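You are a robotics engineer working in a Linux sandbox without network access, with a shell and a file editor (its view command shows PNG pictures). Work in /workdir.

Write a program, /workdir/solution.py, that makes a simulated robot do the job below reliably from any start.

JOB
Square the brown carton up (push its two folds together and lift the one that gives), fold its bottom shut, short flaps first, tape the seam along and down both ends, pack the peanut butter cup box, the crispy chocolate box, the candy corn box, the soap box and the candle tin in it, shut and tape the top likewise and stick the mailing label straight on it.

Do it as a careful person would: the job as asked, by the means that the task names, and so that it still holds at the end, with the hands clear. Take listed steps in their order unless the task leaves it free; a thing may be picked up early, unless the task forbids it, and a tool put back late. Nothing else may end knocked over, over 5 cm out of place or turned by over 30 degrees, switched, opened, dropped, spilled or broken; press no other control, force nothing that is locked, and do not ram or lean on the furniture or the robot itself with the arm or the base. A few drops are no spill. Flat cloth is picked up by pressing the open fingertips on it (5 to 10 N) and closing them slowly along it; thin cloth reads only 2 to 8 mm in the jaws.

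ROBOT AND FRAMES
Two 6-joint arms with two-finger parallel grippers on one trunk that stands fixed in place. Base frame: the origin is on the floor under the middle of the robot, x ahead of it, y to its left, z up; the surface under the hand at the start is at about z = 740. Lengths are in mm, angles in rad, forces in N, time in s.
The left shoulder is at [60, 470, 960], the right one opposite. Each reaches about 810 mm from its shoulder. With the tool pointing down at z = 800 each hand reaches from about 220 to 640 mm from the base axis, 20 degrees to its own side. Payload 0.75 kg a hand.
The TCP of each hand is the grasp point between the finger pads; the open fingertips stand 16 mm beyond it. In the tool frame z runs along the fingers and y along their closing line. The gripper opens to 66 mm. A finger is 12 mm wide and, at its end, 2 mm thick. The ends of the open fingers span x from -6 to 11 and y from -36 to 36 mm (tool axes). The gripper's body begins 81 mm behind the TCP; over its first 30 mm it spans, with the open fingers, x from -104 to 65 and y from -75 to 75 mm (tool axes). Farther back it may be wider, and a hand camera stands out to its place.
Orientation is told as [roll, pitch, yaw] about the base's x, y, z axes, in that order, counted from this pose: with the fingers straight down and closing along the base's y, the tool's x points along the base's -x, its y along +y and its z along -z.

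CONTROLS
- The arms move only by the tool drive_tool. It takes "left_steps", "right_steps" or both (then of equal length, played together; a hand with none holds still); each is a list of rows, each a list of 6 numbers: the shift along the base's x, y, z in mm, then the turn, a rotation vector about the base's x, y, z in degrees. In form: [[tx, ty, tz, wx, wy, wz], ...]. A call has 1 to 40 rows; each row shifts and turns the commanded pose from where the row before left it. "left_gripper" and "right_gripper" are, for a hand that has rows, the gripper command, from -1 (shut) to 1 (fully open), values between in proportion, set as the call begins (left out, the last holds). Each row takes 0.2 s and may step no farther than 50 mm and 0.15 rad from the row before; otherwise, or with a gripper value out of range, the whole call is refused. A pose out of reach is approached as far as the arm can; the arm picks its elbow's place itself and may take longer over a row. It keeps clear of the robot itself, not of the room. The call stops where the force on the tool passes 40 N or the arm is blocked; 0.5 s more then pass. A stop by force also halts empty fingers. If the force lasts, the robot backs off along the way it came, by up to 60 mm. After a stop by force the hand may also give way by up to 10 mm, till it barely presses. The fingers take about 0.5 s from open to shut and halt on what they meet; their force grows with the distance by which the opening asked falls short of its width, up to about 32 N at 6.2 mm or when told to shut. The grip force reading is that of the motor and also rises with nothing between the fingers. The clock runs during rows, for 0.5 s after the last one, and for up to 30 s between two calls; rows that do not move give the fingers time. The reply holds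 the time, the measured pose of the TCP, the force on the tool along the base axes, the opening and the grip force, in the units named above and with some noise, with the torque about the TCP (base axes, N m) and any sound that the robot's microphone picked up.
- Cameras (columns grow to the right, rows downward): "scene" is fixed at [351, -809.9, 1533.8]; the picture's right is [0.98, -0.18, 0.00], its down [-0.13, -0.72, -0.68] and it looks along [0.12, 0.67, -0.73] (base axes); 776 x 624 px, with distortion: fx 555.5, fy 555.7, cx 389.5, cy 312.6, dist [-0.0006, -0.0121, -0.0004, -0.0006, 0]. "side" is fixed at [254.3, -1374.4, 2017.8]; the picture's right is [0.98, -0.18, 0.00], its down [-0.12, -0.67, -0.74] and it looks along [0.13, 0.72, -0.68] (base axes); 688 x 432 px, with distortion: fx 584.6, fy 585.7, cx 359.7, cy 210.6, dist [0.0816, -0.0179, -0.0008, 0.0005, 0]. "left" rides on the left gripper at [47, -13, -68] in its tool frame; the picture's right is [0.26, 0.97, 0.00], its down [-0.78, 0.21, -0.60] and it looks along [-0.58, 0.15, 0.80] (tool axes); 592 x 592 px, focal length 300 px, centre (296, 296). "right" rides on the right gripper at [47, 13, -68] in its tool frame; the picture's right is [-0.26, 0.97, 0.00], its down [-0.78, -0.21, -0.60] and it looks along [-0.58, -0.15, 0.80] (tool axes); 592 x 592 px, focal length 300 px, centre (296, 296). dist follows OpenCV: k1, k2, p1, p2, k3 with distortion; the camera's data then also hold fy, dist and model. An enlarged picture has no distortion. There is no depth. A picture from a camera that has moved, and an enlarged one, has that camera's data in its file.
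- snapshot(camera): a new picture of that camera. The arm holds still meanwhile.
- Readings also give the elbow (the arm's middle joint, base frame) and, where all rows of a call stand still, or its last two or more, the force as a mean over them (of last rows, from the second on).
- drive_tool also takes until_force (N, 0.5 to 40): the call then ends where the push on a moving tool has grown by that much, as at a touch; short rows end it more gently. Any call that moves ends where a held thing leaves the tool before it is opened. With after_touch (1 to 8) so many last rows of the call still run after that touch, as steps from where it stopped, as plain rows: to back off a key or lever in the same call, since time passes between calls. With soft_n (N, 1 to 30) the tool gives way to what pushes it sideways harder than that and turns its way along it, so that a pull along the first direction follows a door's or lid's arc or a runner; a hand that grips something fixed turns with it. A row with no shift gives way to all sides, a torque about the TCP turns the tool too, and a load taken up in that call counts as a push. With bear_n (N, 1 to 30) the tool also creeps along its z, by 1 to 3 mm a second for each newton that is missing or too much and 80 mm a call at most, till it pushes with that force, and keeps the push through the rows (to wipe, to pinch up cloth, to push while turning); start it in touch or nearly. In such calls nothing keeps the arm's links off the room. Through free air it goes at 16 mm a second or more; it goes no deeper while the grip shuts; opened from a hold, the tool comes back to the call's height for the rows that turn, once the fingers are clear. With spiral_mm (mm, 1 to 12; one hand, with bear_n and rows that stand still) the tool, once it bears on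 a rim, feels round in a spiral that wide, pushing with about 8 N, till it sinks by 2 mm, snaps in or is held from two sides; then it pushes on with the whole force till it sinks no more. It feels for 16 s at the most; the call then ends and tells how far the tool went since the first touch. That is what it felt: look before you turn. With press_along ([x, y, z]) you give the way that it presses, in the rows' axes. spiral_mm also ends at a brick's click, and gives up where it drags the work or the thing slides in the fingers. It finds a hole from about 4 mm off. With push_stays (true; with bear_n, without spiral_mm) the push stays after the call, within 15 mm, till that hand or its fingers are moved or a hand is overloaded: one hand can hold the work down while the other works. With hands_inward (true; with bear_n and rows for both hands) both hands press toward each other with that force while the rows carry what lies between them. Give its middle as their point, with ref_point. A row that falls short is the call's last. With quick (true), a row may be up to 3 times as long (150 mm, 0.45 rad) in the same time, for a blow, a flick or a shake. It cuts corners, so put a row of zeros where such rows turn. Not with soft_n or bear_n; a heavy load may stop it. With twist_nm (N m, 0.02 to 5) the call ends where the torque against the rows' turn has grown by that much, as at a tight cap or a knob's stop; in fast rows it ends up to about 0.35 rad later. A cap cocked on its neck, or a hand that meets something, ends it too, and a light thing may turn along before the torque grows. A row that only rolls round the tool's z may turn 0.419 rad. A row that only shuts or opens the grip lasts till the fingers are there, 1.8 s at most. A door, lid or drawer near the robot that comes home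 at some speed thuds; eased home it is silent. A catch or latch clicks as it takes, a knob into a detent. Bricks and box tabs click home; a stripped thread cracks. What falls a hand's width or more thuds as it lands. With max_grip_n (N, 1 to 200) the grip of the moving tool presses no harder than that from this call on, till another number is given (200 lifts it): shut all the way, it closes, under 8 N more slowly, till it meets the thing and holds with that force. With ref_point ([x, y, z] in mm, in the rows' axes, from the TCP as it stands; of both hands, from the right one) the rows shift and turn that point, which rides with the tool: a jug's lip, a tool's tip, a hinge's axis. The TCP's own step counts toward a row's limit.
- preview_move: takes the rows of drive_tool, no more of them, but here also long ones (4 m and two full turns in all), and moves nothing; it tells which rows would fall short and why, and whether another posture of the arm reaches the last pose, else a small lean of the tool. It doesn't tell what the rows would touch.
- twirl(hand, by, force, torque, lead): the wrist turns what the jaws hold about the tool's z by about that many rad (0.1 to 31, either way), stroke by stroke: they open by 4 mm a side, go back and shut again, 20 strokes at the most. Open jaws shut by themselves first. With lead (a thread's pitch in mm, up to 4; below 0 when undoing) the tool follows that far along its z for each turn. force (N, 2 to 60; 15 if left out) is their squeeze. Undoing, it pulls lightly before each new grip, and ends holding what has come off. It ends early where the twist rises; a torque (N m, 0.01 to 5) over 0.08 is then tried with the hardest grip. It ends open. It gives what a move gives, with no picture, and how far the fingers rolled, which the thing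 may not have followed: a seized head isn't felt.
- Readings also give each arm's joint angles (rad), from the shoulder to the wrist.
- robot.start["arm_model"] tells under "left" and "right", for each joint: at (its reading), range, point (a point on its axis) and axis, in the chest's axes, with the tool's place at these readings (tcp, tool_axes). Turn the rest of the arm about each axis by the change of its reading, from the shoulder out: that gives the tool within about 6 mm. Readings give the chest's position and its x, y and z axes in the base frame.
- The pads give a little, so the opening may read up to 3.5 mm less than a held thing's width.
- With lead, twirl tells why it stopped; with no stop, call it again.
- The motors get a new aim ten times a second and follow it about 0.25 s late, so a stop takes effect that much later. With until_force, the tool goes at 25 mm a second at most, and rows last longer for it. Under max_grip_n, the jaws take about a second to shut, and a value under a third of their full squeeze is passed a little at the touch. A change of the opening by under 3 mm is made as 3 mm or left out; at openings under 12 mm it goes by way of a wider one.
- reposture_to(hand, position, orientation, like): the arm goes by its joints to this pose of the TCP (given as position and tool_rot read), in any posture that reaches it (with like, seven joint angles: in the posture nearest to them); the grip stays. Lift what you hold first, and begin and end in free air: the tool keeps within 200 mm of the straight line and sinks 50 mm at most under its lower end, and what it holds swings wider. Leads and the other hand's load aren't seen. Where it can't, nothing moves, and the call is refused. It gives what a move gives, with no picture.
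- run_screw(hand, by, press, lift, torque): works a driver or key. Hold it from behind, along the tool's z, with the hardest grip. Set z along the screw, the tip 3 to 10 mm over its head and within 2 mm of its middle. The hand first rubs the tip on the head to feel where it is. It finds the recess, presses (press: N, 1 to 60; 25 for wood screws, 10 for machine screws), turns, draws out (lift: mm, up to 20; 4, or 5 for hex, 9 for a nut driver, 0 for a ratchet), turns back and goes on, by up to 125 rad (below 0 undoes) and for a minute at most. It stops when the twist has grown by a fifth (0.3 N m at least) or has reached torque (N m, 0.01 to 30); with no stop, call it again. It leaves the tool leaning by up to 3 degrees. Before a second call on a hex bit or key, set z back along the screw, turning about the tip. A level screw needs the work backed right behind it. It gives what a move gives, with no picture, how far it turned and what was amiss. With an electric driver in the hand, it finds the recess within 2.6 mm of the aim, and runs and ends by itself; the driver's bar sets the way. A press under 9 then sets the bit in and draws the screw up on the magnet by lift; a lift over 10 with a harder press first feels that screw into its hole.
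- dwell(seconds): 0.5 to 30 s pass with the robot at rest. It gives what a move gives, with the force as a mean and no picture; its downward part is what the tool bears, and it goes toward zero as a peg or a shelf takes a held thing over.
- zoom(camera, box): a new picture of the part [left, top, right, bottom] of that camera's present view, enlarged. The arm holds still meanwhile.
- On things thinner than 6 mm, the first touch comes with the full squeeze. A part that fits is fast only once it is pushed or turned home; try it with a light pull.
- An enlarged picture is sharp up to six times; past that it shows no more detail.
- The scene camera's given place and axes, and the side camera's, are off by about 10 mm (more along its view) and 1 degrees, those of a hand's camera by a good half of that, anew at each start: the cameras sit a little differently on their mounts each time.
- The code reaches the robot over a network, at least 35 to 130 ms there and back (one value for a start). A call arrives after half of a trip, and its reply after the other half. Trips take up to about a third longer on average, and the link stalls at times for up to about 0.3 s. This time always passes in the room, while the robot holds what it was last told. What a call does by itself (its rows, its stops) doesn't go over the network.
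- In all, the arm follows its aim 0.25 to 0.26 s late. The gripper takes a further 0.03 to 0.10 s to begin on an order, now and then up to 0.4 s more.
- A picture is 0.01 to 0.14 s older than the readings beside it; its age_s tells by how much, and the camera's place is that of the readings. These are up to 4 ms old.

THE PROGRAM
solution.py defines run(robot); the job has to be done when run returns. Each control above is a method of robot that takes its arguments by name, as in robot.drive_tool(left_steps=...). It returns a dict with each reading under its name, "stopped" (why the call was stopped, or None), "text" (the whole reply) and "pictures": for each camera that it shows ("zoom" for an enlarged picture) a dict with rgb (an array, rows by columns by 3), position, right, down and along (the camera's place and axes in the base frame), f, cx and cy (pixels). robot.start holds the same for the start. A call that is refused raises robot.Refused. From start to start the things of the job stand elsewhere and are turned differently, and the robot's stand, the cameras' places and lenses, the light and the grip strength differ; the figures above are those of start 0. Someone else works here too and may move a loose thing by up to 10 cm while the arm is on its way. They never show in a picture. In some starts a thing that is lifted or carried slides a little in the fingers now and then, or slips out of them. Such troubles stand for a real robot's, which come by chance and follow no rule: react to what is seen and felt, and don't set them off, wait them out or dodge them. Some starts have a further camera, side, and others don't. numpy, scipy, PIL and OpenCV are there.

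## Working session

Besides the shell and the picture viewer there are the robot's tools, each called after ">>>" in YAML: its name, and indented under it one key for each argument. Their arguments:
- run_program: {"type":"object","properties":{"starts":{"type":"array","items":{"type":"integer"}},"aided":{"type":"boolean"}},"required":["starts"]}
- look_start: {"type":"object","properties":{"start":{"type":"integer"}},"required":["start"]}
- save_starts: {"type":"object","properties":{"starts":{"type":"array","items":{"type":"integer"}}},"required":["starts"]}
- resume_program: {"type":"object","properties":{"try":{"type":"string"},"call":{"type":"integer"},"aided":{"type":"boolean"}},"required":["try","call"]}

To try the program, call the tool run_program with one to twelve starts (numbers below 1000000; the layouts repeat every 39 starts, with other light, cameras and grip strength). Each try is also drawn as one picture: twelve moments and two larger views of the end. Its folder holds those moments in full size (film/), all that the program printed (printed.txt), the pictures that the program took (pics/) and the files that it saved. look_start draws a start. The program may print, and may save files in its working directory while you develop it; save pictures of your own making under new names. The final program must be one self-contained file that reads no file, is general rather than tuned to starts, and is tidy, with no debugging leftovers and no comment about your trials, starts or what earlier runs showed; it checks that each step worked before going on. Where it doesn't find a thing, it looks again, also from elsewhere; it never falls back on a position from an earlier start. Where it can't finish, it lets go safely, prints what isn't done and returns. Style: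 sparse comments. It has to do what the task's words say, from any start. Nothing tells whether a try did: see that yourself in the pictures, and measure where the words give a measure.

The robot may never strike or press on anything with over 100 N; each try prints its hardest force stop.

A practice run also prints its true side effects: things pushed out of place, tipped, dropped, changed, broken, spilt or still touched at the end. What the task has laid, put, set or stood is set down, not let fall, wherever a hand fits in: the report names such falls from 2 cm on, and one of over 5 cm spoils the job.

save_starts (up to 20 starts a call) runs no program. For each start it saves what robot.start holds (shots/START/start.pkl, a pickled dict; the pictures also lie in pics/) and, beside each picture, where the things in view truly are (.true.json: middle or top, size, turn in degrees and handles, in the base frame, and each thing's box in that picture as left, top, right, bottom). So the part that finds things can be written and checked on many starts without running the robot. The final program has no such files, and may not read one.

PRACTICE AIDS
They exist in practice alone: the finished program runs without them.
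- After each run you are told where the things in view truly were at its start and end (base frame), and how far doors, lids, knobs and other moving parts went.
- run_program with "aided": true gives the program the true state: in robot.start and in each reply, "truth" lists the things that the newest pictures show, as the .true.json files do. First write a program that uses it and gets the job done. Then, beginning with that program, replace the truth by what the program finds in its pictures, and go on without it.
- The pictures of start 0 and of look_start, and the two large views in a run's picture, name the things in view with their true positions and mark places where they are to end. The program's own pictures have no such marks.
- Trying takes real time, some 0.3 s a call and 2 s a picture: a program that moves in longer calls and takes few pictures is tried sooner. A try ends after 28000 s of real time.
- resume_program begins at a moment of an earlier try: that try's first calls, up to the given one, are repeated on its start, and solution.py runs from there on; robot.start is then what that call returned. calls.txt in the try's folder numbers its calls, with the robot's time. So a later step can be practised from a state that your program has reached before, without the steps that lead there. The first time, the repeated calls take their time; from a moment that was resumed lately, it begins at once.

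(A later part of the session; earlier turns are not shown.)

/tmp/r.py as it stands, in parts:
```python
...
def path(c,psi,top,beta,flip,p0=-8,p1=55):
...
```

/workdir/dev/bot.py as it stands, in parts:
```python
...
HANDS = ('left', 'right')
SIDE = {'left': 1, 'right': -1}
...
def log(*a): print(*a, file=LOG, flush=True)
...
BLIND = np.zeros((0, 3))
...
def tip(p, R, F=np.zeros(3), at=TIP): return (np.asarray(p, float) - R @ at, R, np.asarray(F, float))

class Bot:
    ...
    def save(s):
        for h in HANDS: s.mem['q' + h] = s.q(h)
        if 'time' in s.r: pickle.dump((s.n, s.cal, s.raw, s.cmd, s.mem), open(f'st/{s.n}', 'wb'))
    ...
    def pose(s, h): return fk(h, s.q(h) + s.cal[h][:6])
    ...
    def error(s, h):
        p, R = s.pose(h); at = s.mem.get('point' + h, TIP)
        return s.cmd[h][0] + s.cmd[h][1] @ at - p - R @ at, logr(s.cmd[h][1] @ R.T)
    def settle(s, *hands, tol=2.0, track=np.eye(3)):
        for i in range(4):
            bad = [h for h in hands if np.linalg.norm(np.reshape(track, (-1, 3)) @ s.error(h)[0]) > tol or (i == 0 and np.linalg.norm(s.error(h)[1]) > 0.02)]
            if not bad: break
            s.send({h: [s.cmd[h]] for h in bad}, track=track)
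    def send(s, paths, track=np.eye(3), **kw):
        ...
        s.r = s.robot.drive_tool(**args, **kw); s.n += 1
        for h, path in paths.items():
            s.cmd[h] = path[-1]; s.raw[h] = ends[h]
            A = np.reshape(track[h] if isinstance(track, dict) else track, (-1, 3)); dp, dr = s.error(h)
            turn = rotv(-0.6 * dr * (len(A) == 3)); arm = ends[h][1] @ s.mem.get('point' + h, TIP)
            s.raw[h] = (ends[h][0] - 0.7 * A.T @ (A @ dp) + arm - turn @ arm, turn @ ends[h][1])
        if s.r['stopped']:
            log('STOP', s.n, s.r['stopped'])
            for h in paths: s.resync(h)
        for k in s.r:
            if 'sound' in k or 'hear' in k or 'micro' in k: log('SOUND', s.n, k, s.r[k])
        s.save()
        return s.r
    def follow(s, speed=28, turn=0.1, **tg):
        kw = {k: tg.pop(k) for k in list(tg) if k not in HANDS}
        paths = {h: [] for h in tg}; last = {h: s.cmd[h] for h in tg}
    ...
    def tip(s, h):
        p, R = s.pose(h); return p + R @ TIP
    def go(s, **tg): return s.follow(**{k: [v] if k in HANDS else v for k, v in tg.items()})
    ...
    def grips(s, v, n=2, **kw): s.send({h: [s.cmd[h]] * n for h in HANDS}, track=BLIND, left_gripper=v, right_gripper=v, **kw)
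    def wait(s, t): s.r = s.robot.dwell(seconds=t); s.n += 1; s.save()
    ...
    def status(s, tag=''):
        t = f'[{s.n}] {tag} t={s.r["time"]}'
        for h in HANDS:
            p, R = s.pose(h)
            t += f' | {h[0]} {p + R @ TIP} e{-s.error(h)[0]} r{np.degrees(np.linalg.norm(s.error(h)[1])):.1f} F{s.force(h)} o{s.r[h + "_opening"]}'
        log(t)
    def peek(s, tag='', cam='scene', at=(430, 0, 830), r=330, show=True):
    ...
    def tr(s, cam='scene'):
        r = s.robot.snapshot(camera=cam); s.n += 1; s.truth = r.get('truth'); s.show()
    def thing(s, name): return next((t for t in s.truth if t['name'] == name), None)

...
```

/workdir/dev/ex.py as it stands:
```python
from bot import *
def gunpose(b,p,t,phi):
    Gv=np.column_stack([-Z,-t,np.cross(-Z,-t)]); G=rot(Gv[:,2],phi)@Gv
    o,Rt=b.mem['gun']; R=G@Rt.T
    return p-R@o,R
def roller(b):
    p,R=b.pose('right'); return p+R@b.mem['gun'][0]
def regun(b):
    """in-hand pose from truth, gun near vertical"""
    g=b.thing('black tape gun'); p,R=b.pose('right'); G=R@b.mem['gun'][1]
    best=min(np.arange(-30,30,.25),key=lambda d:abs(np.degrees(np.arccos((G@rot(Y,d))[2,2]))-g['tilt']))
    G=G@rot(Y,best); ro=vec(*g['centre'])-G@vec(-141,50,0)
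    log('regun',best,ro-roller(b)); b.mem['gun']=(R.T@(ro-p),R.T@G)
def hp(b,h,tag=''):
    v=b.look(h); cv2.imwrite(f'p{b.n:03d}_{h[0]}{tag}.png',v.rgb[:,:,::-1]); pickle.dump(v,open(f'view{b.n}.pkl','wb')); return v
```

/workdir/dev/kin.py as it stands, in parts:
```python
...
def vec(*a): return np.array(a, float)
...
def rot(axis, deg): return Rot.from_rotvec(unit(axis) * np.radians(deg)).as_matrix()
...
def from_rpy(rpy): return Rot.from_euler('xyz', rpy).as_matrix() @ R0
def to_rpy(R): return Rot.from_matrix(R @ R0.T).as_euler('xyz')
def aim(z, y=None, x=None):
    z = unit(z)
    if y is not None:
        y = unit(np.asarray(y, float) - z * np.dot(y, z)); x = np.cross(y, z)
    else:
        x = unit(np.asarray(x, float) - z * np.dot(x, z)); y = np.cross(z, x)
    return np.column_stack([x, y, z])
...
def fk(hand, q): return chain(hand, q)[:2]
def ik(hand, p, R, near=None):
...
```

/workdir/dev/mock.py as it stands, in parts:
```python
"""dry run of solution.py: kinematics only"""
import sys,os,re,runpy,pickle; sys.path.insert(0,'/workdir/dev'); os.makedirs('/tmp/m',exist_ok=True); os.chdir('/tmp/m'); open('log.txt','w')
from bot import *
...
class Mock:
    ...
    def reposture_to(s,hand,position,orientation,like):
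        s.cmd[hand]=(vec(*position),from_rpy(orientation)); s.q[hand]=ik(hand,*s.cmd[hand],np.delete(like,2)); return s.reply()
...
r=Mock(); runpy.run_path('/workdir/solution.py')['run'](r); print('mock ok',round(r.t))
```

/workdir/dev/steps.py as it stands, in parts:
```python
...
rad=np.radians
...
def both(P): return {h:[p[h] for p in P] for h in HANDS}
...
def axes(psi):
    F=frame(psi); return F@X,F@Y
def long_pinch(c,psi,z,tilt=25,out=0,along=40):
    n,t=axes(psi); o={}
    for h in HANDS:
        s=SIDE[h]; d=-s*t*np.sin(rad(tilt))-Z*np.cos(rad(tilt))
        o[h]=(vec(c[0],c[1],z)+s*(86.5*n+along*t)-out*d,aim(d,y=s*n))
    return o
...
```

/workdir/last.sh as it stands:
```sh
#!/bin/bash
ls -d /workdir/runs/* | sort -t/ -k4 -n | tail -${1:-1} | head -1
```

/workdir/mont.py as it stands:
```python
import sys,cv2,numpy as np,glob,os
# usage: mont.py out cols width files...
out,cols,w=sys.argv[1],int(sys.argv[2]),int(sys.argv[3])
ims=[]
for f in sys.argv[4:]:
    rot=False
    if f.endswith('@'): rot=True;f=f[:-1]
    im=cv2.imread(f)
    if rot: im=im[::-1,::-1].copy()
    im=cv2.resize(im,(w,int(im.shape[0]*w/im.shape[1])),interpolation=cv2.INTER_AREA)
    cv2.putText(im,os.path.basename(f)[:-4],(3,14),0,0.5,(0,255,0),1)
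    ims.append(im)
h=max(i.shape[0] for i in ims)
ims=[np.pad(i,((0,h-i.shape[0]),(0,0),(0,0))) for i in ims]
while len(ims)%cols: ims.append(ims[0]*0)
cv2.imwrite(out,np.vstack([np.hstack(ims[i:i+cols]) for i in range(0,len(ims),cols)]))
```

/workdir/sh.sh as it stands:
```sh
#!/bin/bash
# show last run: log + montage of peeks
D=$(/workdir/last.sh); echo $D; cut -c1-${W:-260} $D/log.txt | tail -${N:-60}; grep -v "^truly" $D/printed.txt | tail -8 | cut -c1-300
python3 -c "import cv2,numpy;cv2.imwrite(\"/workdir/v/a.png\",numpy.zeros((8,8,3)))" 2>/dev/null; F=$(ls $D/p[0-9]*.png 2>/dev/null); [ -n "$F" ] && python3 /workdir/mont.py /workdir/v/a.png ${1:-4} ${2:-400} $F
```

View /workdir/v/a.png

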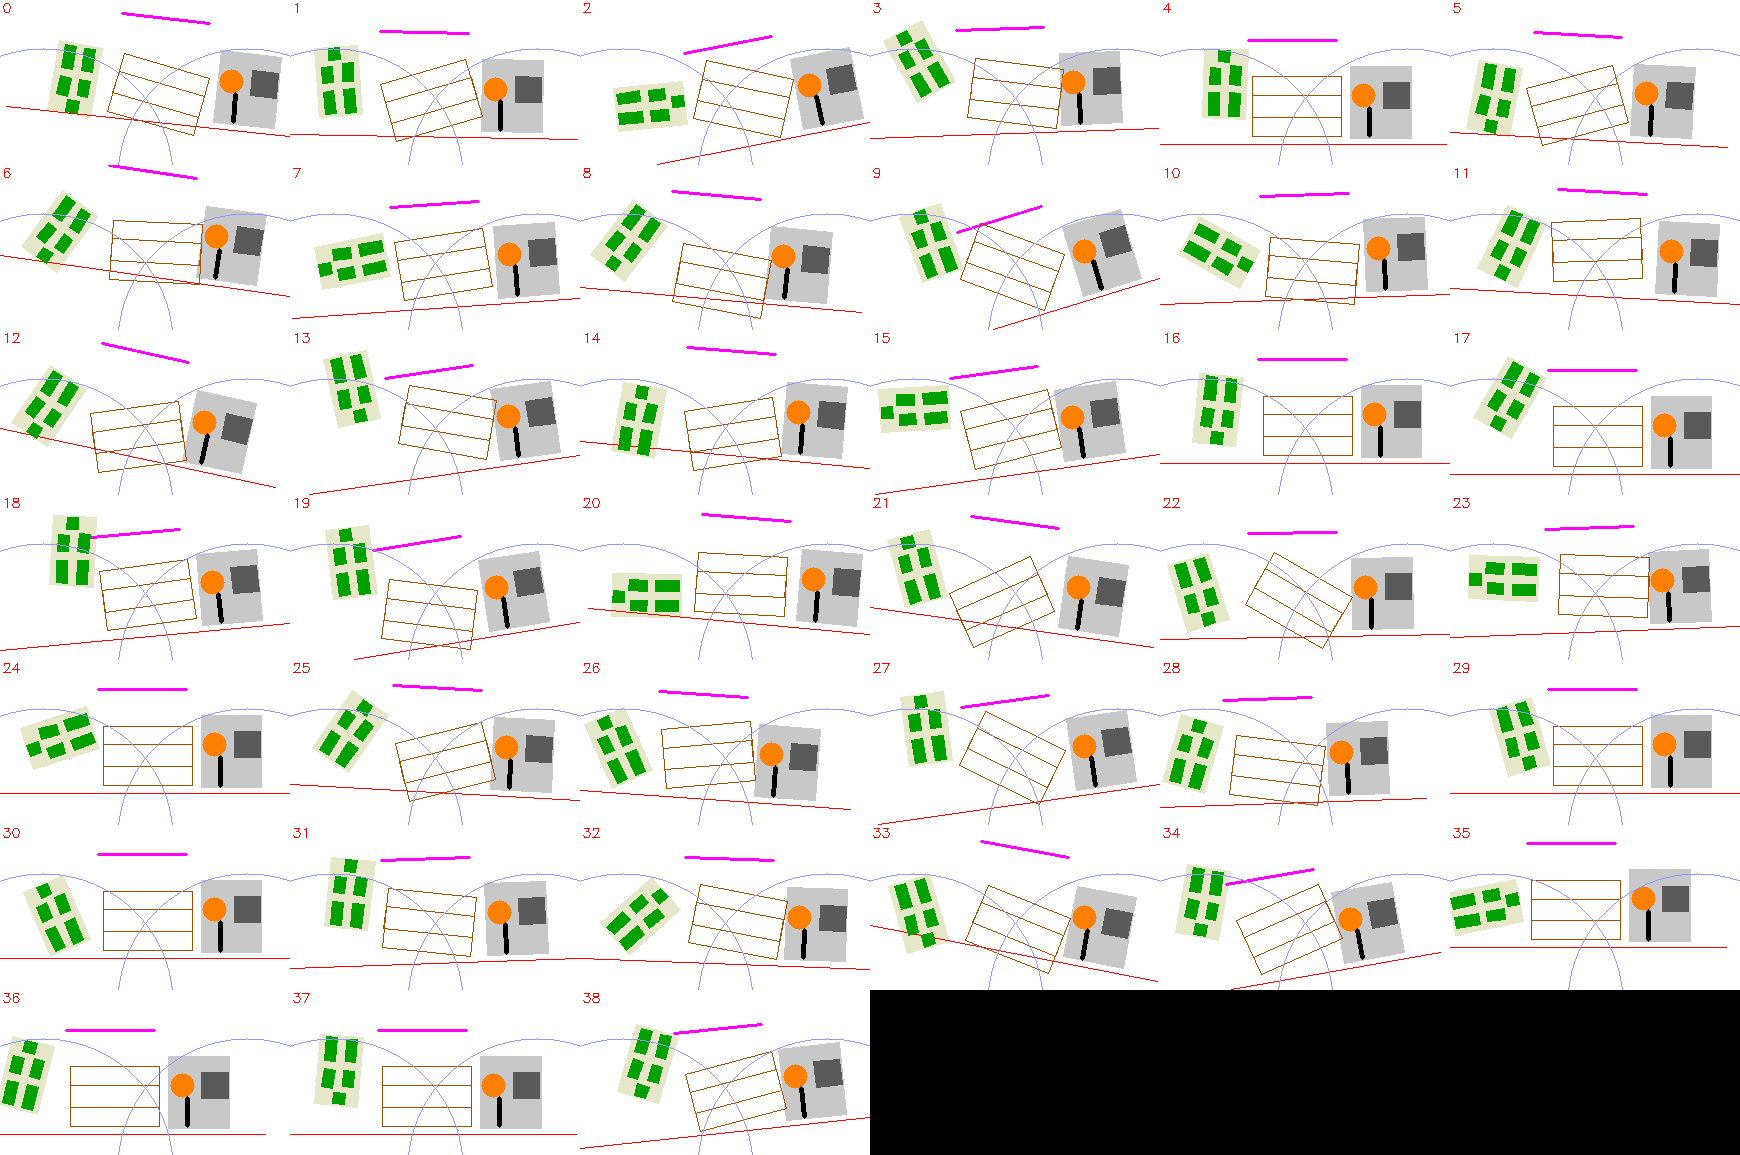

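```bash
cd /workdir; python3 - <<'EOF'
import re
s=open('dev/bot.py').read()
s=s.replace("""        for k in s.r:
            if 'sound'""","""        for h in paths:
            if np.linalg.norm(s.error(h)[0]) > 25 or np.linalg.norm(s.error(h)[1]) > 0.2: log('FAR', s.n, h, s.error(h), s.r['text'][:600])
        for k in s.r:
            if 'sound'""")
s=s.replace("""        s.save()
        return s.r
    def follow""","""        s.save()
        if s.r['stopped'] and 'until_force' not in kw: raise RuntimeError('stopped')
        return s.r
    def follow""")
s+='''
def repose(s, h, pose, near=None):
    q = ik(h, *pose[:2], near); p, R = fk(h, q - s.cal[h][:6])
    s.r = s.robot.reposture_to(hand=h, position=p.round(1).tolist(), orientation=to_rpy(R).round(4).tolist(), like=np.insert(q - s.cal[h][:6], 2, 0).round(3).tolist()); s.n += 1
    s.cmd[h] = pose[:2]; s.raw[h] = (p.round(1), from_rpy(to_rpy(R).round(4))); s.mem.pop('lead' + h, None); s.save()
Bot.repose = repose
'''
open('dev/bot.py','w').write(s)
s=open('dev/steps.py').read()
s+='''
def clamp3(c,psi,roll,force=0,out=0,half=88.5,dip=8):
    """fingertips on opposite walls; roll 0 = D405 down, 180 = D405 up; dip = pointing down"""
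    n,t=axes(psi); o={}
    for h in HANDS:
        i=-SIDE[h]*n; x=rot(n,-roll)@Z
        R=aim(i,x=x); R=rot(R[:,1],dip*np.cos(rad(roll))*np.sign(np.cross(R[:,1],R[:,2])@-R[:,0]))@R
        o[h]=tip(c-i*(half+out),R,i*force)
    return o
'''
open('dev/steps.py','w').write(s)
EOF
cat > solution.py <<'EOF'
import sys; sys.path.insert(0,'/workdir/dev')
from steps import *
def run(robot):
    b=Bot(robot,'036_start16',218)
    c0=vec(401,-7,858); psi0=64
    for h in HANDS: b.mem.pop('point'+h,None)
    b.go(**{h:(b.cmd[h][0]+Z*110,b.cmd[h][1]) for h in HANDS})
    P=clamp3(c0+Z*130,psi0,0,out=70); log(P['left'][1][:,2],P['right'][1][:,2])
    for h in HANDS: b.repose(h,P[h]); b.status('re'); log(b.q(h), b.r['text'][:300])
    n,t=axes(psi0)
    b.go(**clamp3(c0,psi0,0,out=25)); b.settle(*HANDS)
    b.go(**clamp3(c0,psi0,0),speed=5,track=[t,Z])
    b.go(**clamp3(c0,psi0,0,force=6),track=[t,Z]); b.status('force'); b.peek('a',at=c0,r=300)
    c1=vec(400,10,935)
    b.go(**clamp3(c1,76,0,force=6),speed=10,turn=.04,track=BLIND); b.status('lift'); b.peek('b',at=c0,r=300)
    b.follow(**both([clamp3(c1,76,a,force=6) for a in np.arange(5,91,5)]),track=BLIND); b.status('90'); b.peek('c',at=c0,r=300)
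    b.follow(**both([clamp3(c1,76,a,force=6) for a in np.arange(95,181,5)]),track=BLIND); b.status('180'); b.peek('d',at=c0,r=300)
    c2=vec(400,10,812)
    b.go(**clamp3(c2+Z*20,70,180,force=6),speed=12,turn=.04,track=BLIND); b.status('low')
    b.go(**clamp3(c2-Z*4,70,180,force=6),speed=4,track=BLIND); b.status('down'); b.peek('e',at=c0,r=300)
    b.go(**clamp3(c2,70,180),track=BLIND); b.go(**clamp3(c2+Z*5,70,180,out=25),track=BLIND);b.go(**clamp3(c2+Z*150,70,180,out=50)); b.status('free'); b.peek('f',at=c0,r=300)
EOF
python3 dev/mock.py -v | cut -c1-200; head -3 /tmp/m/log.txt
```

```text
  call 219  left step 0.11 margin 0.69 q [0.56, -0.02, 2.35, 1.96, 1.13, 0.46] right step 0.06 margin 0.35 q [0.23, 0.68, 1.27, 1.57, 1.54, 0.94]
  call 222  left step 0.06 margin 0.22 q [0.36, 1.01, 1.25, 1.42, 1.55, 0.88] right step 0.14 margin 0.37 q [0.72, 0.58, 2.41, 2.68, 1.3, 0.09]
  call 223  left step 0.03 margin 0.22 q [0.41, 0.97, 1.28, 1.45, 1.51, 0.89] right step 0.03 margin 0.35 q [0.75, 0.59, 2.33, 2.71, 1.22, 0.12]
  call 224  left step 0.04 margin 0.22 q [0.48, 1.0, 1.26, 1.46, 1.53, 0.87] right step 0.03 margin 0.35 q [0.77, 0.56, 2.32, 2.71, 1.23, 0.11]
  call 226  left step 0.06 margin 0.22 q [0.44, 0.65, 1.64, 1.58, 1.37, 0.85] right step 0.06 margin 0.35 q [0.64, 0.39, 2.19, 2.24, 1.06, 0.43]
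  call 228  left step 0.10 margin 0.49 q [0.43, 0.74, 1.61, 1.67, 1.48, -0.79] right step 0.11 margin 0.66 q [0.62, 0.5, 2.18, 2.3, 1.25, -1.23]
  call 230  left step 0.10 margin 0.47 q [0.44, 0.63, 1.65, 1.59, 1.37, -2.28] right step 0.10 margin 0.35 q [0.64, 0.37, 2.2, 2.24, 1.04, -2.7]
  call 232  left step 0.06 margin 0.25 q [0.44, 0.97, 1.42, 1.52, 1.46, -2.38] right step 0.05 margin 0.06 q [0.72, 0.71, 2.19, 2.54, 1.26, -3.0]
  call 233  left step 0.03 margin 0.19 q [0.44, 1.03, 1.39, 1.53, 1.44, -2.42] right step 0.04 margin 0.03 q [0.71, 0.8, 2.16, 2.54, 1.3, -3.02]
  call 235  left step 0.03 margin 0.19 q [0.37, 1.0, 1.41, 1.51, 1.44, -2.4] right step 0.03 margin 0.03 q [0.69, 0.76, 2.19, 2.54, 1.27, -3.01]
[218] resumed t=0 | l [290.8 107.7 934.2] e[ 1.6 -1.3  4.3] r2.2 F[0 0 0] o22 | r [ 522.5 -146.8  932.2] e[-2.4 -0.4 -4.9] r2.2 F[0 0 0] o22
[-0.4 -0.9 -0.1] [ 0.4  0.9 -0.1]
[220] re t=1.5 | l [470.4 135.4 988. ] e[-0. -0.  0.] r0.0 F[0 0 0] o22 | r [ 526.4 -147.6 1053.9] e[ 1.5 -1.3  6.8] r0.9 F[0 0 0] o22Traceback (most recent call last):
  File "/workdir/dev/mock.py", line 44, in <module>
    r=Mock(); runpy.run_path('/workdir/solution.py')['run'](r); print('mock ok',round(r.t))
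              ~~~~~~~~~~~~~~~~~~~~~~~~~~~~~~~~~~~~~~~~~~~~~^^^
  File "/workdir/solution.py", line 21, in run
    b.go(**clamp3(c2,70,180),track=BLIND); b.go(**clamp3(c2+Z*5,70,180,out=25),track=BLIND);b.go(**clamp3(c2+Z*150,70,180,out=50)); b.status('free'); b.peek('f',at=c0,r=300)
                                           ~~~~^^^^^^^^^^^^^^^^^^^^^^^^^^^^^^^^^^^^^^^^^^^^
  File "/workdir/dev/bot.py", line 132, in go
    def go(s, **tg): return s.follow(**{k: [v] if k in HANDS else v for k, v in tg.items()})
                            ~~~~~~~~^^^^^^^^^^^^^^^^^^^^^^^^^^^^^^^^^^^^^^^^^^^^^^^^^^^^^^^^
  File "/workdir/dev/bot.py", line 121, in follow
    s.send({h: v[i:i + 40] for h, v in paths.items()}, **kw)
    ~~~~~~^^^^^^^^^^^^^^^^^^^^^^^^^^^^^^^^^^^^^^^^^^^^^^^^^^
  File "/workdir/dev/bot.py", line 81, in send
    if margin(q) < 0: raise RuntimeError(f'{h} cannot reach {p} {R[:,2]} {q}')
                      ^^^^^^^^^^^^^^^^^^^^^^^^^^^^^^^^^^^^^^^^^^^^^^^^^^^^^^^^
RuntimeError: right cannot reach [ 356.  -111.   823.2] [ 0.3  0.9 -0.1] [ 0.6  0.7  2.3  2.6  1.3 -3.1]
```

```bash
cd /workdir; sed -i 's/c1,76/c1,82/g; s/,70,180/,82,180/g' solution.py; python3 dev/mock.py | cut -c1-200
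```

```text
mock ok 26
```

>>> resume_program:
  try: "036_start16"
  call: 218
  aided: true

```text
start 16: the program ran to its end; ended at 518 s after 24 calls; force stops 0; side effects: none; picture: runs/039_start16/film.png
truly, at the start (base frame, mm): brown carton middle [439.0, 75.0, 742.0], turned -90.0 degrees; peanut butter cup box middle [611.0, 437.0, 760.0], turned -6.0 degrees; brown carton inside top [394.0, 75.0, 828.0], turned -90.0 degrees; crispy chocolate box middle [601.0, 345.0, 759.0], turned -4.0 degrees; candy corn box middle [477.0, 452.0, 761.0], turned -9.0 degrees; soap box middle [472.0, 359.0, 761.0], turned -6.0 degrees; candle tin middle [384.0, 408.0, 764.0], turned -96.0 degrees; mailing label middle [464.0, -469.0, 821.0], turned -90.0 degrees; brown carton back bottom flap middle [345.0, -95.0, 752.0], turned to 0.0 degrees (shut 90.0, open 0.0); brown carton front bottom flap middle [345.0, 75.0, 742.0], turned to 0.0 degrees (shut 90.0, open 0.0); brown carton left bottom flap middle [349.0, 110.0, 749.0], turned to 0.0 degrees (shut 90.0, open 0.0); brown carton back wall middle [439.0, -95.0, 752.0], turned to 178.0 degrees (shut 90.0, open 0.0); brown carton right bottom flap middle [349.0, -130.0, 745.0], turned to -0.0 degrees (shut 90.0, open 0.0); brown carton left wall middle [439.0, 110.0, 749.0], turned to 2.0 degrees (shut 90.0, open 0.0); brown carton right wall middle [439.0, -130.0, 745.0], turned to 2.0 degrees (shut 90.0, open 0.0); brown carton back top flap middle [533.0, -95.0, 752.0], turned to 0.0 degrees (shut 90.0, open 0.0)
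truly, at the end (base frame, mm): brown carton middle [385.0, -78.0, 792.0], turned 171.0 degrees; peanut butter cup box middle [611.0, 437.0, 760.0], turned -6.0 degrees; crispy chocolate box middle [601.0, 345.0, 759.0], turned -4.0 degrees; candy corn box middle [477.0, 452.0, 761.0], turned -9.0 degrees; soap box middle [472.0, 359.0, 761.0], turned -6.0 degrees; candle tin middle [384.0, 408.0, 764.0], turned -96.0 degrees; mailing label middle [464.0, -469.0, 821.0], turned -90.0 degrees; brown carton front top flap middle [386.0, -77.0, 886.0], turned to 1.3 degrees (shut 90.0, open 0.0); brown carton back top flap middle [405.0, 94.0, 886.0], turned to 0.7 degrees (shut 90.0, open 0.0); brown carton back wall middle [405.0, 95.0, 792.0], turned to 92.3 degrees (shut 90.0, open 0.0); brown carton left top flap middle [516.0, -10.0, 882.0], turned to -0.0 degrees (shut 90.0, open 0.0); brown carton right top flap middle [275.0, 27.0, 882.0], turned to -0.0 degrees (shut 90.0, open 0.0); brown carton front bottom flap middle [392.0, -35.0, 742.0], turned to 90.3 degrees (shut 90.0, open 0.0); brown carton back bottom flap middle [399.0, 52.0, 742.0], turned to 90.3 degrees (shut 90.0, open 0.0); brown carton left wall middle [516.0, -10.0, 792.0], turned to 87.7 degrees (shut 90.0, open 0.0); brown carton right wall middle [275.0, 27.0, 792.0], turned to 87.7 degrees (shut 90.0, open 0.0)
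truly, parts that move: brown carton back bottom flap turns from 90 (shut) to 0 (open) degrees: 0 at the start, 0 to 90.4 on the way, 90.3 at the end; brown carton front bottom flap turns from 90 (shut) to 0 (open) degrees: 0 at the start, 0 to 90.4 on the way, 90.3 at the end; brown carton left bottom flap turns from 90 (shut) to 0 (open) degrees: 0 at the start, 0 to 100.3 on the way, 98.4 at the end; brown carton back wall turns from 90 (shut) to 0 (open) degrees: 178 at the start, 92.3 to 178 on the way, 92.3 at the end; brown carton right bottom flap turns from 90 (shut) to 0 (open) degrees: -0 at the start, -0 to 99.9 on the way, 98.4 at the end; brown carton left wall turns from 90 (shut) to 0 (open) degrees: 2 at the start, 2 to 87.7 on the way, 87.7 at the end; brown carton right wall turns from 90 (shut) to 0 (open) degrees: 2 at the start, 2 to 87.7 on the way, 87.7 at the end; brown carton back top flap turns from 90 (shut) to 0 (open) degrees: 0 at the start, 0 to 1.3 on the way, 0.7 at the end
```

```bash
cd /workdir; W=420 ./sh.sh 3 450
```

```text
/workdir/runs/039_start16
[218] resumed t=483.1 | l [290.8 107.7 934.2] e[ 1.6 -1.3  4.3] r2.2 F[1.4 0.8 1.2] o66.0 | r [ 522.5 -146.8  932.2] e[-2.4 -0.4 -4.9] r2.2 F[-6.1 -1.7  1.1] o65.8
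[-0.4 -0.9 -0.1] [ 0.4  0.9 -0.1]
[220] re t=486.6 | l [469.8 135.  980.3] e[-0.7 -0.4 -7.7] r1.1 F[-4.9  1.6  0.4] o66.0 | r [ 530.6 -146.1 1043.2] e[ 5.7  0.2 -3.9] r1.1 F[-0.2 -0.1 -1.9] o65.8
[0.3 0.8 1.2 1.4 1.7 1.1] time: 486.6
left_position: [478.1, 150.7, 981.6]
left_tool_rot: [0.066, 1.438, 1.197]
left_force: [-4.9, 1.6, 0.4]
left_ft_torque: [-0.02, -0.02, 0.16]
left_opening: 66.0
left_grip_force: 0.0
left_joint angles: [0.272, 0.763, 0.0, 1.248, 1.381, 1.665, 1.119]
left_elbow: [301.0, 402.9, 1136.1]
right_
[221] re t=489.0 | l [469.9 135.1 980.6] e[-0.6 -0.3 -7.4] r0.9 F[-5.4  1.3  0.5] o66.0 | r [ 333.1 -148.9  980.9] e[ 1.6  0.5 -7.1] r1.0 F[ 2.8  1.8 -3.3] o65.8
[ 0.6 -0.   2.6  2.5  0.9  0.4] time: 489.0
left_position: [478.3, 150.7, 981.7]
left_tool_rot: [0.054, 1.438, 1.183]
left_force: [-5.4, 1.3, 0.5]
left_ft_torque: [0.0, -0.02, 0.11]
left_opening: 66.0
left_grip_force: 0.1
left_joint angles: [0.272, 0.764, 0.0, 1.244, 1.379, 1.667, 1.119]
left_elbow: [300.8, 402.8, 1134.9]
right_po
[228] force t=497.2 | l [439.1  71.3 858.8] e[-0.7 -1.3  0.8] r0.4 F[ 3.1 11.2  1.7] o66.0 | r [360.8 -85.9 859.7] e[-1.4  0.7  1.7] r0.3 F[ -5.7 -11.   -2.4] o65.8
      C [361.0, -87.0, 880.0] y-26.0 t91, back B=90, back T=1, back wall=92, front B=90, front T=1, left B=100, left wall=88, right B=100
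[230] lift t=499.8 | l [413.2  96.2 935.8] e[ 0.9 -1.4  0.8] r0.9 F[ 5.5  7.1 -2.9] o66.0 | r [386.  -77.7 930.9] e[-1.7 -0.1 -4.1] r1.4 F[-1.  -8.4 -3.9] o65.8
      C [386.0, -79.0, 952.0] y-9.0 t89, back B=90, back T=1, back wall=92, front B=90, front T=1, left B=100, left wall=88, right B=100
[232] 90 t=504.3 | l [410.8  96.4 936.8] e[-1.5 -1.3  1.8] r0.9 F[-2.9 11.4 -0.7] o66.0 | r [388.2 -77.5 935.3] e[0.6 0.1 0.3] r1.1 F[ -4.2 -10.6   3.2] o66.0
      C [367.0, -75.0, 936.0] y-37.0 t89, back B=90, back T=1, back wall=92, front B=90, front T=1, left B=100, left wall=88, right B=100
[234] 180 t=508.7 | l [413.7  96.1 938.6] e[ 1.4 -1.5  3.6] r0.7 F[ 6.1  6.3 -2.9] o66.0 | r [388.1 -78.1 931.6] e[ 0.4 -0.4 -3.4] r1.8 F[ 3.1 -5.9 -3.8] o65.8
      C [387.0, -77.0, 912.0] y172.0 t86, back B=90, back T=1, back wall=92, front B=90, front T=1, left B=100, left wall=88, right B=100, right wall=88
[236] low t=511.4 | l [411.4  95.9 838.4] e[-1.  -1.8  6.4] r0.8 F[-2.7  9.6  1.5] o66.0 | r [385.5 -78.3 830. ] e[-2.2 -0.7 -2. ] r1.9 F[-4.1 -9.1  2.2] o65.8
[237] down t=513.2 | l [412.9  98.1 815.8] e[0.6 0.5 7.8] r0.6 F[-2.6 10.4  4.2] o66.0 | r [386.7 -76.8 812.5] e[-1.   0.9  4.5] r0.4 F[-4.  -9.2  6.2] o65.5
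      C [386.0, -76.0, 792.0] y172.0 t88, back B=90, back T=1, back wall=92, front B=90, front T=1, left B=100, left wall=88, right B=100, right wall=88
[241] free t=517.6 | l [421.7 148.5 966.5] e[2.4 1.4 4.5] r1.0 F[-0.3 -1.4 -2.3] o66.0 | r [ 380.2 -127.6  960.6] e[-0.6 -0.4 -1.4] r1.4 F[ 3.6  0.8 -2. ] o65.8
      C [385.0, -78.0, 792.0] y171.0 t90, back B=90, back T=1, back wall=92, front B=90, front T=1, left T=-0, left wall=88, right T=-0, right wall=88
```

View /workdir/v/a.png

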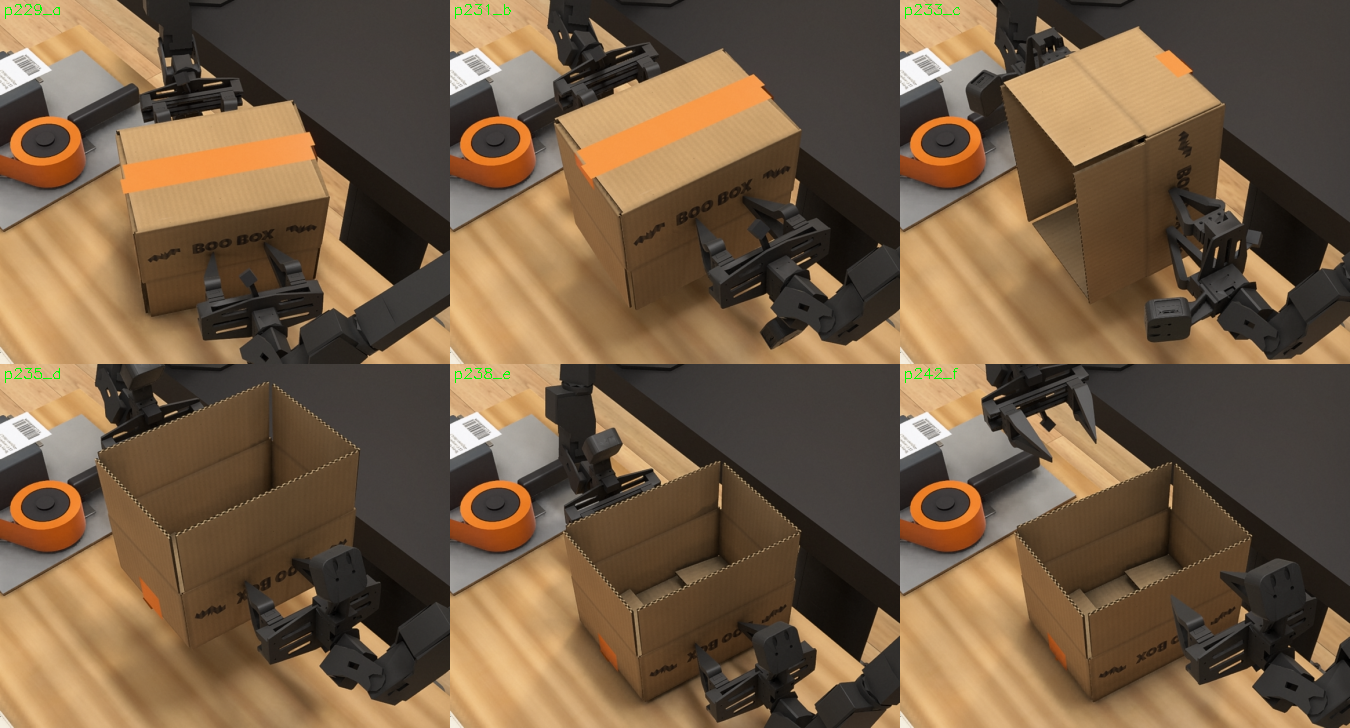

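```bash
cd /workdir
cat runs/028_start16/solution.py; cut -c1-220 runs/028_start16/log.txt | head -20; cat runs/027_start16/solution.py
```

```text
import sys; sys.path.insert(0,'/workdir/dev')
from steps import *
def run(robot):
    b=Bot(robot,'027_start16',118)
    c=vec(381,7,876)
    b.go(**long_pinch(c,-2,1000,out=45),left_gripper=0,right_gripper=0); b.status('pre'); b.settle(*HANDS); b.status('pre')
    b.go(**long_pinch(c,-2,1000),speed=10); b.status('in'); b.grips(-1); b.status('shut')
    c1=vec(410,-20,876)
    b.follow(**both([long_pinch(c,-2,1010)]+[long_pinch(c+(c1-c)*f,-2+62*f,1010) for f in np.linspace(0,1,9)[1:]]+[long_pinch(c1,60,999)]),speed=12,track=BLIND); b.status('yawed')
    b.grips(0)
    b.go(**long_pinch(c1,60,997,out=45)); b.status('out'); b.tr()
    n,t=axes(60); A=long_arc(c1,60,927,0,8)
    b.go(**{h:(A[h][0][0]+SIDE[h]*n*25+Z*55,A[h][0][1]) for h in HANDS},left_gripper=1,right_gripper=1); b.status()
    b.go(**{h:(A[h][0][0]+SIDE[h]*n*20,A[h][0][1]) for h in HANDS}); b.status(); b.settle(*HANDS); b.status()
    b.follow(**long_arc(c1,60,927,0,45),track=[n,t]); b.status('45'); b.peek('45',at=(400,0,900),r=250)
    b.follow(**long_arc(c1,60,927,45,90),track=[n,t]); b.status('90'); b.peek('90',at=(400,0,900),r=250)
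    b.follow(**long_arc(c1,60,927,90,90,sink=6),track=[n,t]); b.status('sink'); b.wait(12); b.tr()
    b.follow(**long_arc(c1,60,927,90,30)); b.status('30'); b.peek('30',at=(400,0,900),r=250)
[118] resumed t=297.6 | l [ 377.   202.  1061.4] e[ 2.6 -0.4 -1.7] r0.3 F[ 0.7  0.7 -2.6] o23.5 | r [ 373.1 -189.4 1065.7] e[1.4 0.9 2.6] r0.4 F[-1.  -0.4 -2.8] o23.5
[119] pre t=299.6 | l [ 469.1   58.8 1014.4] e[ -0.3  -1.  -10.2] r1.9 F[-5.9  4.6 -3. ] o33.5 | r [ 289.6  -45.4 1025. ] e[-3.   0.4  0.4] r2.0 F[-3.  -5.  -1.9] o33.5
[121] pre t=301.3 | l [ 470.5   59.8 1024.5] e[ 1.1 -0.1 -0.1] r0.2 F[ 8.8 -6.3  2.5] o33.5 | r [ 293.5  -45.7 1024.8] e[0.9 0.1 0.2] r0.5 F[3.3 4.3 1.1] o33.5
[122] in t=303.0 | l [468.1  43.3 986.9] e[-0.7  2.5  3.1] r0.6 F[ 0.5 -1.4  2.4] o33.5 | r [294.5 -28.4 983.4] e[ 1.3 -1.6 -0.4] r0.6 F[0.1 1.1 3. ] o33.5
[123] shut t=304.0 | l [467.8  42.2 986.1] e[-1.   1.4  2.3] r0.3 F[-6.4  4.5 -0.3] o2.5 | r [292.9 -27.2 983.3] e[-0.4 -0.4 -0.5] r0.5 F[-2.7 -3.7  0.9] o2.5
[124] yawed t=308.3 | l [418.2  71.7 984.7] e[-3.2 -1.6  1.9] r1.7 F[ 0.6 -1.4  7.4] o2.5 | r [ 399.  -114.4  985.7] e[ 0.4 -1.   2.8] r1.2 F[3.8 3.6 1.2] o2.5
[126] out t=310.4 | l [ 401.3   83.3 1021.6] e[-3.6  0.5 -0. ] r2.1 F[ 0.5 -0.3 -1.9] o33.5 | r [ 416.  -123.9 1021.5] e[ 0.9 -1.  -0.1] r2.2 F[-6.8 -5.  -2.9] o33.2
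      C [363.0, -98.0, 876.0] y-30.0 t90, back B=1, back wall=90, front B=-0, front T=2, left B=100, left wall=90, right B=100, right wall=90
[128]  t=314.6 | l [ 448.    94.1 1039.3] e[1.4 0.7 2.3] r1.8 F[-7.   3.  -2.4] o66.0 | r [ 373.  -132.7 1039.5] e[-0.4  0.7  2.5] r1.3 F[2.5 2.8 1.3] o66.0
[129]  t=315.7 | l [443.   87.  981.8] e[-1.1 -2.1 -0.2] r0.7 F[ 1.1 -0.5  1.2] o66.0 | r [ 374.5 -130.2  983.2] e[-1.4 -1.2  1.2] r1.0 F[0.4 0.  3.2] o66.0
[131]  t=317.4 | l [443.4  89.  981.6] e[-0.7 -0.  -0.4] r0.3 F[ 7.6 -3.   1.2] o66.0 | r [ 375.5 -129.2  980.7] e[-0.4 -0.2 -1.3] r0.5 F[-1.2  0.6  1.9] o66.0
[132] 45 t=319.4 | l [438.5  60.5 971.8] e[24.6 23.7  3.1] r2.9 F[-2.1 10.1  2.7] o66.0 | r [408.9 -83.5 965.8] e[ 2.8 -6.7 -2.9] r0.8 F[-5.8 -8.3  2.9] o65.8
      C [373.0, -86.0, 876.0] y-27.0 t90, back B=23, back wall=92, front B=28, front T=0, left B=100, left wall=88, right B=100, right wall=88
[134] 90 t=321.5 | l [399.4  13.3 937.5] e[-4.7 -6.4  6.5] r1.5 F[2.1 0.4 4.2] o65.8 | r [418.2 -61.1 933.3] e[ 2.3 -1.3  2.3] r1.2 F[-2.6 -5.   6. ] o65.8
      C [371.0, -90.0, 876.0] y-25.0 t90, back B=86, back wall=92, front B=86, front T=2, left B=100, left wall=88, right B=100, right wall=88
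[136] sink t=322.9 | l [397.9  13.  934.4] e[-6.2 -6.8  9.4] r1.3 F[ 3.5 -0.9  5.4] o65.5 | r [419.5 -58.9 931.4] e[3.6 0.9 6.4] r1.7 F[ 2.1 -1.6  7.9] o65.8
      C [372.0, -88.0, 876.0] y-25.0 t90, back B=90, back wall=92, front B=90, front T=0, left B=100, left wall=88, right B=100, right wall=88
[139] 30 t=338.0 | l [413.   41.2 978.2] e[-7.1 -6.2  1.5] r0.5 F[ 4.  -3.6 -0.6] o66.0 | r [395.5 -82.  974.9] e[-4.4  5.3 -1.8] r0.1 F[ 4.9  3.3 -0.3] o66.0
      C [368.0, -87.0, 876.0] y-26.0 t90, back B=53, back wall=92, front B=54, front T=0, left B=100, left wall=88, right B=100, right wall=88
import sys; sys.path.insert(0,'/workdir/dev')
from steps import *
def run(robot):
    b=Bot(robot,'024_start16',77)
    c=vec(373,6,876); F=frame(-1); hz=923
    b.settle(*HANDS)
    for top,waits in ((133,(20,30,30)),(150,(10,20)),(165,(10,))):
      for w in waits:
        b.follow(**short_arc(c,F,hz,60,90)); b.settle(*HANDS,axes=X,tol=3); b.follow(**short_arc(c,F,hz,90,top)); b.status(f'{top} {w}')
        robot.dwell(seconds=w); b.n+=1; b.tr()
        b.follow(**short_arc(c,F,hz,top,60)); b.tr()
    b.go(**{h:(b.cmd[h][0]+vec(0,SIDE[h]*120,110),b.cmd[h][1]) for h in HANDS})
    out=[]
    for pose in ((420,200,1020),(480,300,880)):
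      b.swing(**{h:(vec(*pose)*(1,SIDE[h],1),rot(X,-20*SIDE[h])@R0) for h in HANDS})
      for j in range(6):
        q0={h:ik(h,*b.raw[h],b.q(h)) for h in HANDS}
        for d in (50,60,50,40,30,20,10,0,10,20,30,50,0):
            a={}
            for h in HANDS:
                q=q0[h]-np.eye(6)[j]*d/1000; p,R=fk(h,q); p0,Ra=b.raw[h]
                row=np.r_[(p-p0).round(1),np.degrees(logr(R@Ra.T)).round(2)]; b.raw[h]=(p0+row[:3],rotv(np.radians(row[3:]))@Ra); a[h+'_steps']=[row.tolist()]
            b.r=robot.drive_tool(**a); q1={h:b.q(h) for h in HANDS}
            if d in(0,50): b.r=robot.dwell(seconds=1.5)
            out.append([(j,d,q1[h]-q0[h],b.q(h)-q0[h]) for h in HANDS])
    pickle.dump(out,open('dead.pkl','wb'))
```

```bash
cd /workdir; cat >> dev/steps.py <<'EOF'
def true_carton(b):
    b.tr(); W={k:b.thing('brown carton'+k) for k in ('',' back wall',' left wall',' right wall')}; return W
ITEMS=[('peanut butter cup box',110,52,28,-36,32,0,0,0),('crispy chocolate box',105,50,26,36,42,0,0,0),('candy corn box',85,50,30,36,42,26,0,0),('soap box',75,50,30,-36,70,28,17,0),('candle tin',54,54,36,-36,0,28,0,8)]
EOF
cat > solution.py <<'EOF'
import sys; sys.path.insert(0,'/workdir/dev')
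from steps import *
def run(robot):
    b=Bot(robot,'039_start16',242)
    c=vec(395,8,0); psi=81
    b.go(**{h:(b.cmd[h][0]+Z*50,b.cmd[h][1]) for h in HANDS})
    P=long_pinch(c,psi,916,out=70)
    for h in HANDS: b.repose(h,P[h])
    b.go(**long_pinch(c,psi,916,out=45),left_gripper=0.3,right_gripper=0.3); b.settle(*HANDS); b.status('pre')
    b.go(**long_pinch(c,psi,916),speed=10); b.status('in'); b.grips(-1); b.status('shut')
    c1=vec(385,25,0)
    b.follow(**both([long_pinch(c,psi,926)]+[long_pinch(c+(c1-c)*f,psi*(1-f),926) for f in np.linspace(0,1,11)[1:]]+[long_pinch(c1,0,914)]),speed=12,track=BLIND); b.status('yawed'); b.tr()
    b.grips(-.2); n,t=axes(0); P=long_pinch(c1,0,912)
    b.go(**{h:(P[h][0]+SIDE[h]*n*46,P[h][1]) for h in HANDS},speed=10); b.wait(8); b.status('splay'); b.peek('splay',at=(400,0,880),r=250)
    b.go(**{h:(P[h][0]+SIDE[h]*n*28,P[h][1]) for h in HANDS},speed=10)
    b.go(**{h:(P[h][0]+SIDE[h]*n*28+Z*70+SIDE[h]*t*50,P[h][1]) for h in HANDS})
    b.go(right=(vec(330,-280,1000),R0)); b.peek('out',at=(400,0,880),r=250)
EOF
python3 dev/mock.py | cut -c1-200
```

```text
Traceback (most recent call last):
  File "/workdir/dev/mock.py", line 6, in <module>
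    st=pickle.load(open(f'/workdir/runs/{m[1]}/st/{m[2]}','rb'))
                   ~~~~^^^^^^^^^^^^^^^^^^^^^^^^^^^^^^^^^^^^^^^^
FileNotFoundError: [Errno 2] No such file or directory: '/workdir/runs/039_start16/st/242'
```

>>> resume_program:
  try: "039_start16"
  call: 242
  aided: true

```text
start 16: the program crashed; ended at 518 s after 0 calls; force stops 0; side effects: none; picture: runs/040_start16/film.png
truly, at the start (base frame, mm): brown carton middle [439.0, 75.0, 742.0], turned -90.0 degrees; peanut butter cup box middle [611.0, 437.0, 760.0], turned -6.0 degrees; brown carton inside top [394.0, 75.0, 828.0], turned -90.0 degrees; crispy chocolate box middle [601.0, 345.0, 759.0], turned -4.0 degrees; candy corn box middle [477.0, 452.0, 761.0], turned -9.0 degrees; soap box middle [472.0, 359.0, 761.0], turned -6.0 degrees; candle tin middle [384.0, 408.0, 764.0], turned -96.0 degrees; mailing label middle [464.0, -469.0, 821.0], turned -90.0 degrees; brown carton back bottom flap middle [345.0, -95.0, 752.0], turned to 0.0 degrees (shut 90.0, open 0.0); brown carton front bottom flap middle [345.0, 75.0, 742.0], turned to 0.0 degrees (shut 90.0, open 0.0); brown carton left bottom flap middle [349.0, 110.0, 749.0], turned to 0.0 degrees (shut 90.0, open 0.0); brown carton back wall middle [439.0, -95.0, 752.0], turned to 178.0 degrees (shut 90.0, open 0.0); brown carton right bottom flap middle [349.0, -130.0, 745.0], turned to -0.0 degrees (shut 90.0, open 0.0); brown carton left wall middle [439.0, 110.0, 749.0], turned to 2.0 degrees (shut 90.0, open 0.0); brown carton right wall middle [439.0, -130.0, 745.0], turned to 2.0 degrees (shut 90.0, open 0.0); brown carton back top flap middle [533.0, -95.0, 752.0], turned to 0.0 degrees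 (shut 90.0, open 0.0)
truly, at the end (base frame, mm): brown carton middle [385.0, -78.0, 792.0], turned 171.0 degrees; peanut butter cup box middle [611.0, 437.0, 760.0], turned -6.0 degrees; crispy chocolate box middle [601.0, 345.0, 759.0], turned -4.0 degrees; candy corn box middle [477.0, 452.0, 761.0], turned -9.0 degrees; soap box middle [472.0, 359.0, 761.0], turned -6.0 degrees; candle tin middle [384.0, 408.0, 764.0], turned -96.0 degrees; mailing label middle [464.0, -469.0, 821.0], turned -90.0 degrees; brown carton front top flap middle [386.0, -77.0, 886.0], turned to 1.3 degrees (shut 90.0, open 0.0); brown carton back top flap middle [405.0, 94.0, 886.0], turned to 0.7 degrees (shut 90.0, open 0.0); brown carton back wall middle [405.0, 95.0, 792.0], turned to 92.3 degrees (shut 90.0, open 0.0); brown carton left top flap middle [516.0, -10.0, 882.0], turned to -0.0 degrees (shut 90.0, open 0.0); brown carton right top flap middle [275.0, 27.0, 882.0], turned to -0.0 degrees (shut 90.0, open 0.0); brown carton front bottom flap middle [392.0, -35.0, 742.0], turned to 90.3 degrees (shut 90.0, open 0.0); brown carton back bottom flap middle [399.0, 52.0, 742.0], turned to 90.3 degrees (shut 90.0, open 0.0); brown carton left wall middle [516.0, -10.0, 792.0], turned to 87.7 degrees (shut 90.0, open 0.0); brown carton right wall middle [275.0, 27.0, 792.0], turned to 87.7 degrees (shut 90.0, open 0.0)
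truly, parts that move: brown carton back bottom flap turns from 90 (shut) to 0 (open) degrees: 0 at the start, 0 to 90.4 on the way, 90.3 at the end; brown carton front bottom flap turns from 90 (shut) to 0 (open) degrees: 0 at the start, 0 to 90.4 on the way, 90.3 at the end; brown carton left bottom flap turns from 90 (shut) to 0 (open) degrees: 0 at the start, 0 to 100.3 on the way, 98.4 at the end; brown carton back wall turns from 90 (shut) to 0 (open) degrees: 178 at the start, 92.3 to 178 on the way, 92.3 at the end; brown carton right bottom flap turns from 90 (shut) to 0 (open) degrees: -0 at the start, -0 to 99.9 on the way, 98.4 at the end; brown carton left wall turns from 90 (shut) to 0 (open) degrees: 2 at the start, 2 to 87.7 on the way, 87.7 at the end; brown carton right wall turns from 90 (shut) to 0 (open) degrees: 2 at the start, 2 to 87.7 on the way, 87.7 at the end; brown carton back top flap turns from 90 (shut) to 0 (open) degrees: 0 at the start, 0 to 1.3 on the way, 0.7 at the end
Traceback (most recent call last):
  File "solution.py", line 4, in run
    b=Bot(robot,'039_start16',242)
  File "/workdir/dev/bot.py", line 53, in __init__
    s.n, s.cal, s.raw, s.cmd, s.mem = pickle.load(open(f'/workdir/runs/{run}/st/{call}', 'rb'))
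                                                  ~~~~^^^^^^^^^^^^^^^^^^^^^^^^^^^^^^^^^^^^^^^^
FileNotFoundError: [Errno 2] No such file or directory: '/workdir/runs/039_start16/st/242'
```

```bash
cd /workdir; W=420 ./sh.sh 3 450; ls runs/040*/st
```

```text
/workdir/runs/040_start16
  File "solution.py", line 4, in run
    b=Bot(robot,'039_start16',242)
  File "/workdir/dev/bot.py", line 53, in __init__
    s.n, s.cal, s.raw, s.cmd, s.mem = pickle.load(open(f'/workdir/runs/{run}/st/{call}', 'rb'))
                                                  ~~~~^^^^^^^^^^^^^^^^^^^^^^^^^^^^^^^^^^^^^^^^
FileNotFoundError: [Errno 2] No such file or directory: '/workdir/runs/039_start16/st/242'ls: cannot access 'runs/040*/st': No such file or directory
```

View /workdir/v/a.png

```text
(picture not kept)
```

```bash
cd /workdir; sed -i "s/039_start16',242/039_start16',241/" solution.py; python3 dev/mock.py | cut -c1-200
```

```text
Traceback (most recent call last):
  File "/workdir/dev/mock.py", line 44, in <module>
    r=Mock(); runpy.run_path('/workdir/solution.py')['run'](r); print('mock ok',round(r.t))
              ~~~~~~~~~~~~~~~~~~~~~~~~~~~~~~~~~~~~~~~~~~~~~^^^
  File "/workdir/solution.py", line 8, in run
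    for h in HANDS: b.repose(h,P[h])
                    ~~~~~~~~^^^^^^^^
  File "/workdir/dev/bot.py", line 224, in repose
    q = ik(h, *pose[:2], near); p, R = fk(h, q - s.cal[h][:6])
                                             ~~^~~~~~~~~~~~~~
TypeError: unsupported operand type(s) for -: 'NoneType' and 'float'
```

```bash
cd /workdir; python3 - <<'EOF'
s=open('dev/steps.py').read()
s=s.replace("""def long_pinch(c,psi,z,tilt=25,out=0,along=40):
    n,t=axes(psi); o={}
    for h in HANDS:
        s=SIDE[h];""","""def long_pinch(c,psi,z,out=0):
    n,t=axes(psi); o={}
    for h,tilt,along in (('left',25,55),('right',5,10)):
        s=SIDE[h];""")
open('dev/steps.py','w').write(s)
EOF
python3 dev/mock.py | cut -c1-200
```

```text
mock ok 27
```

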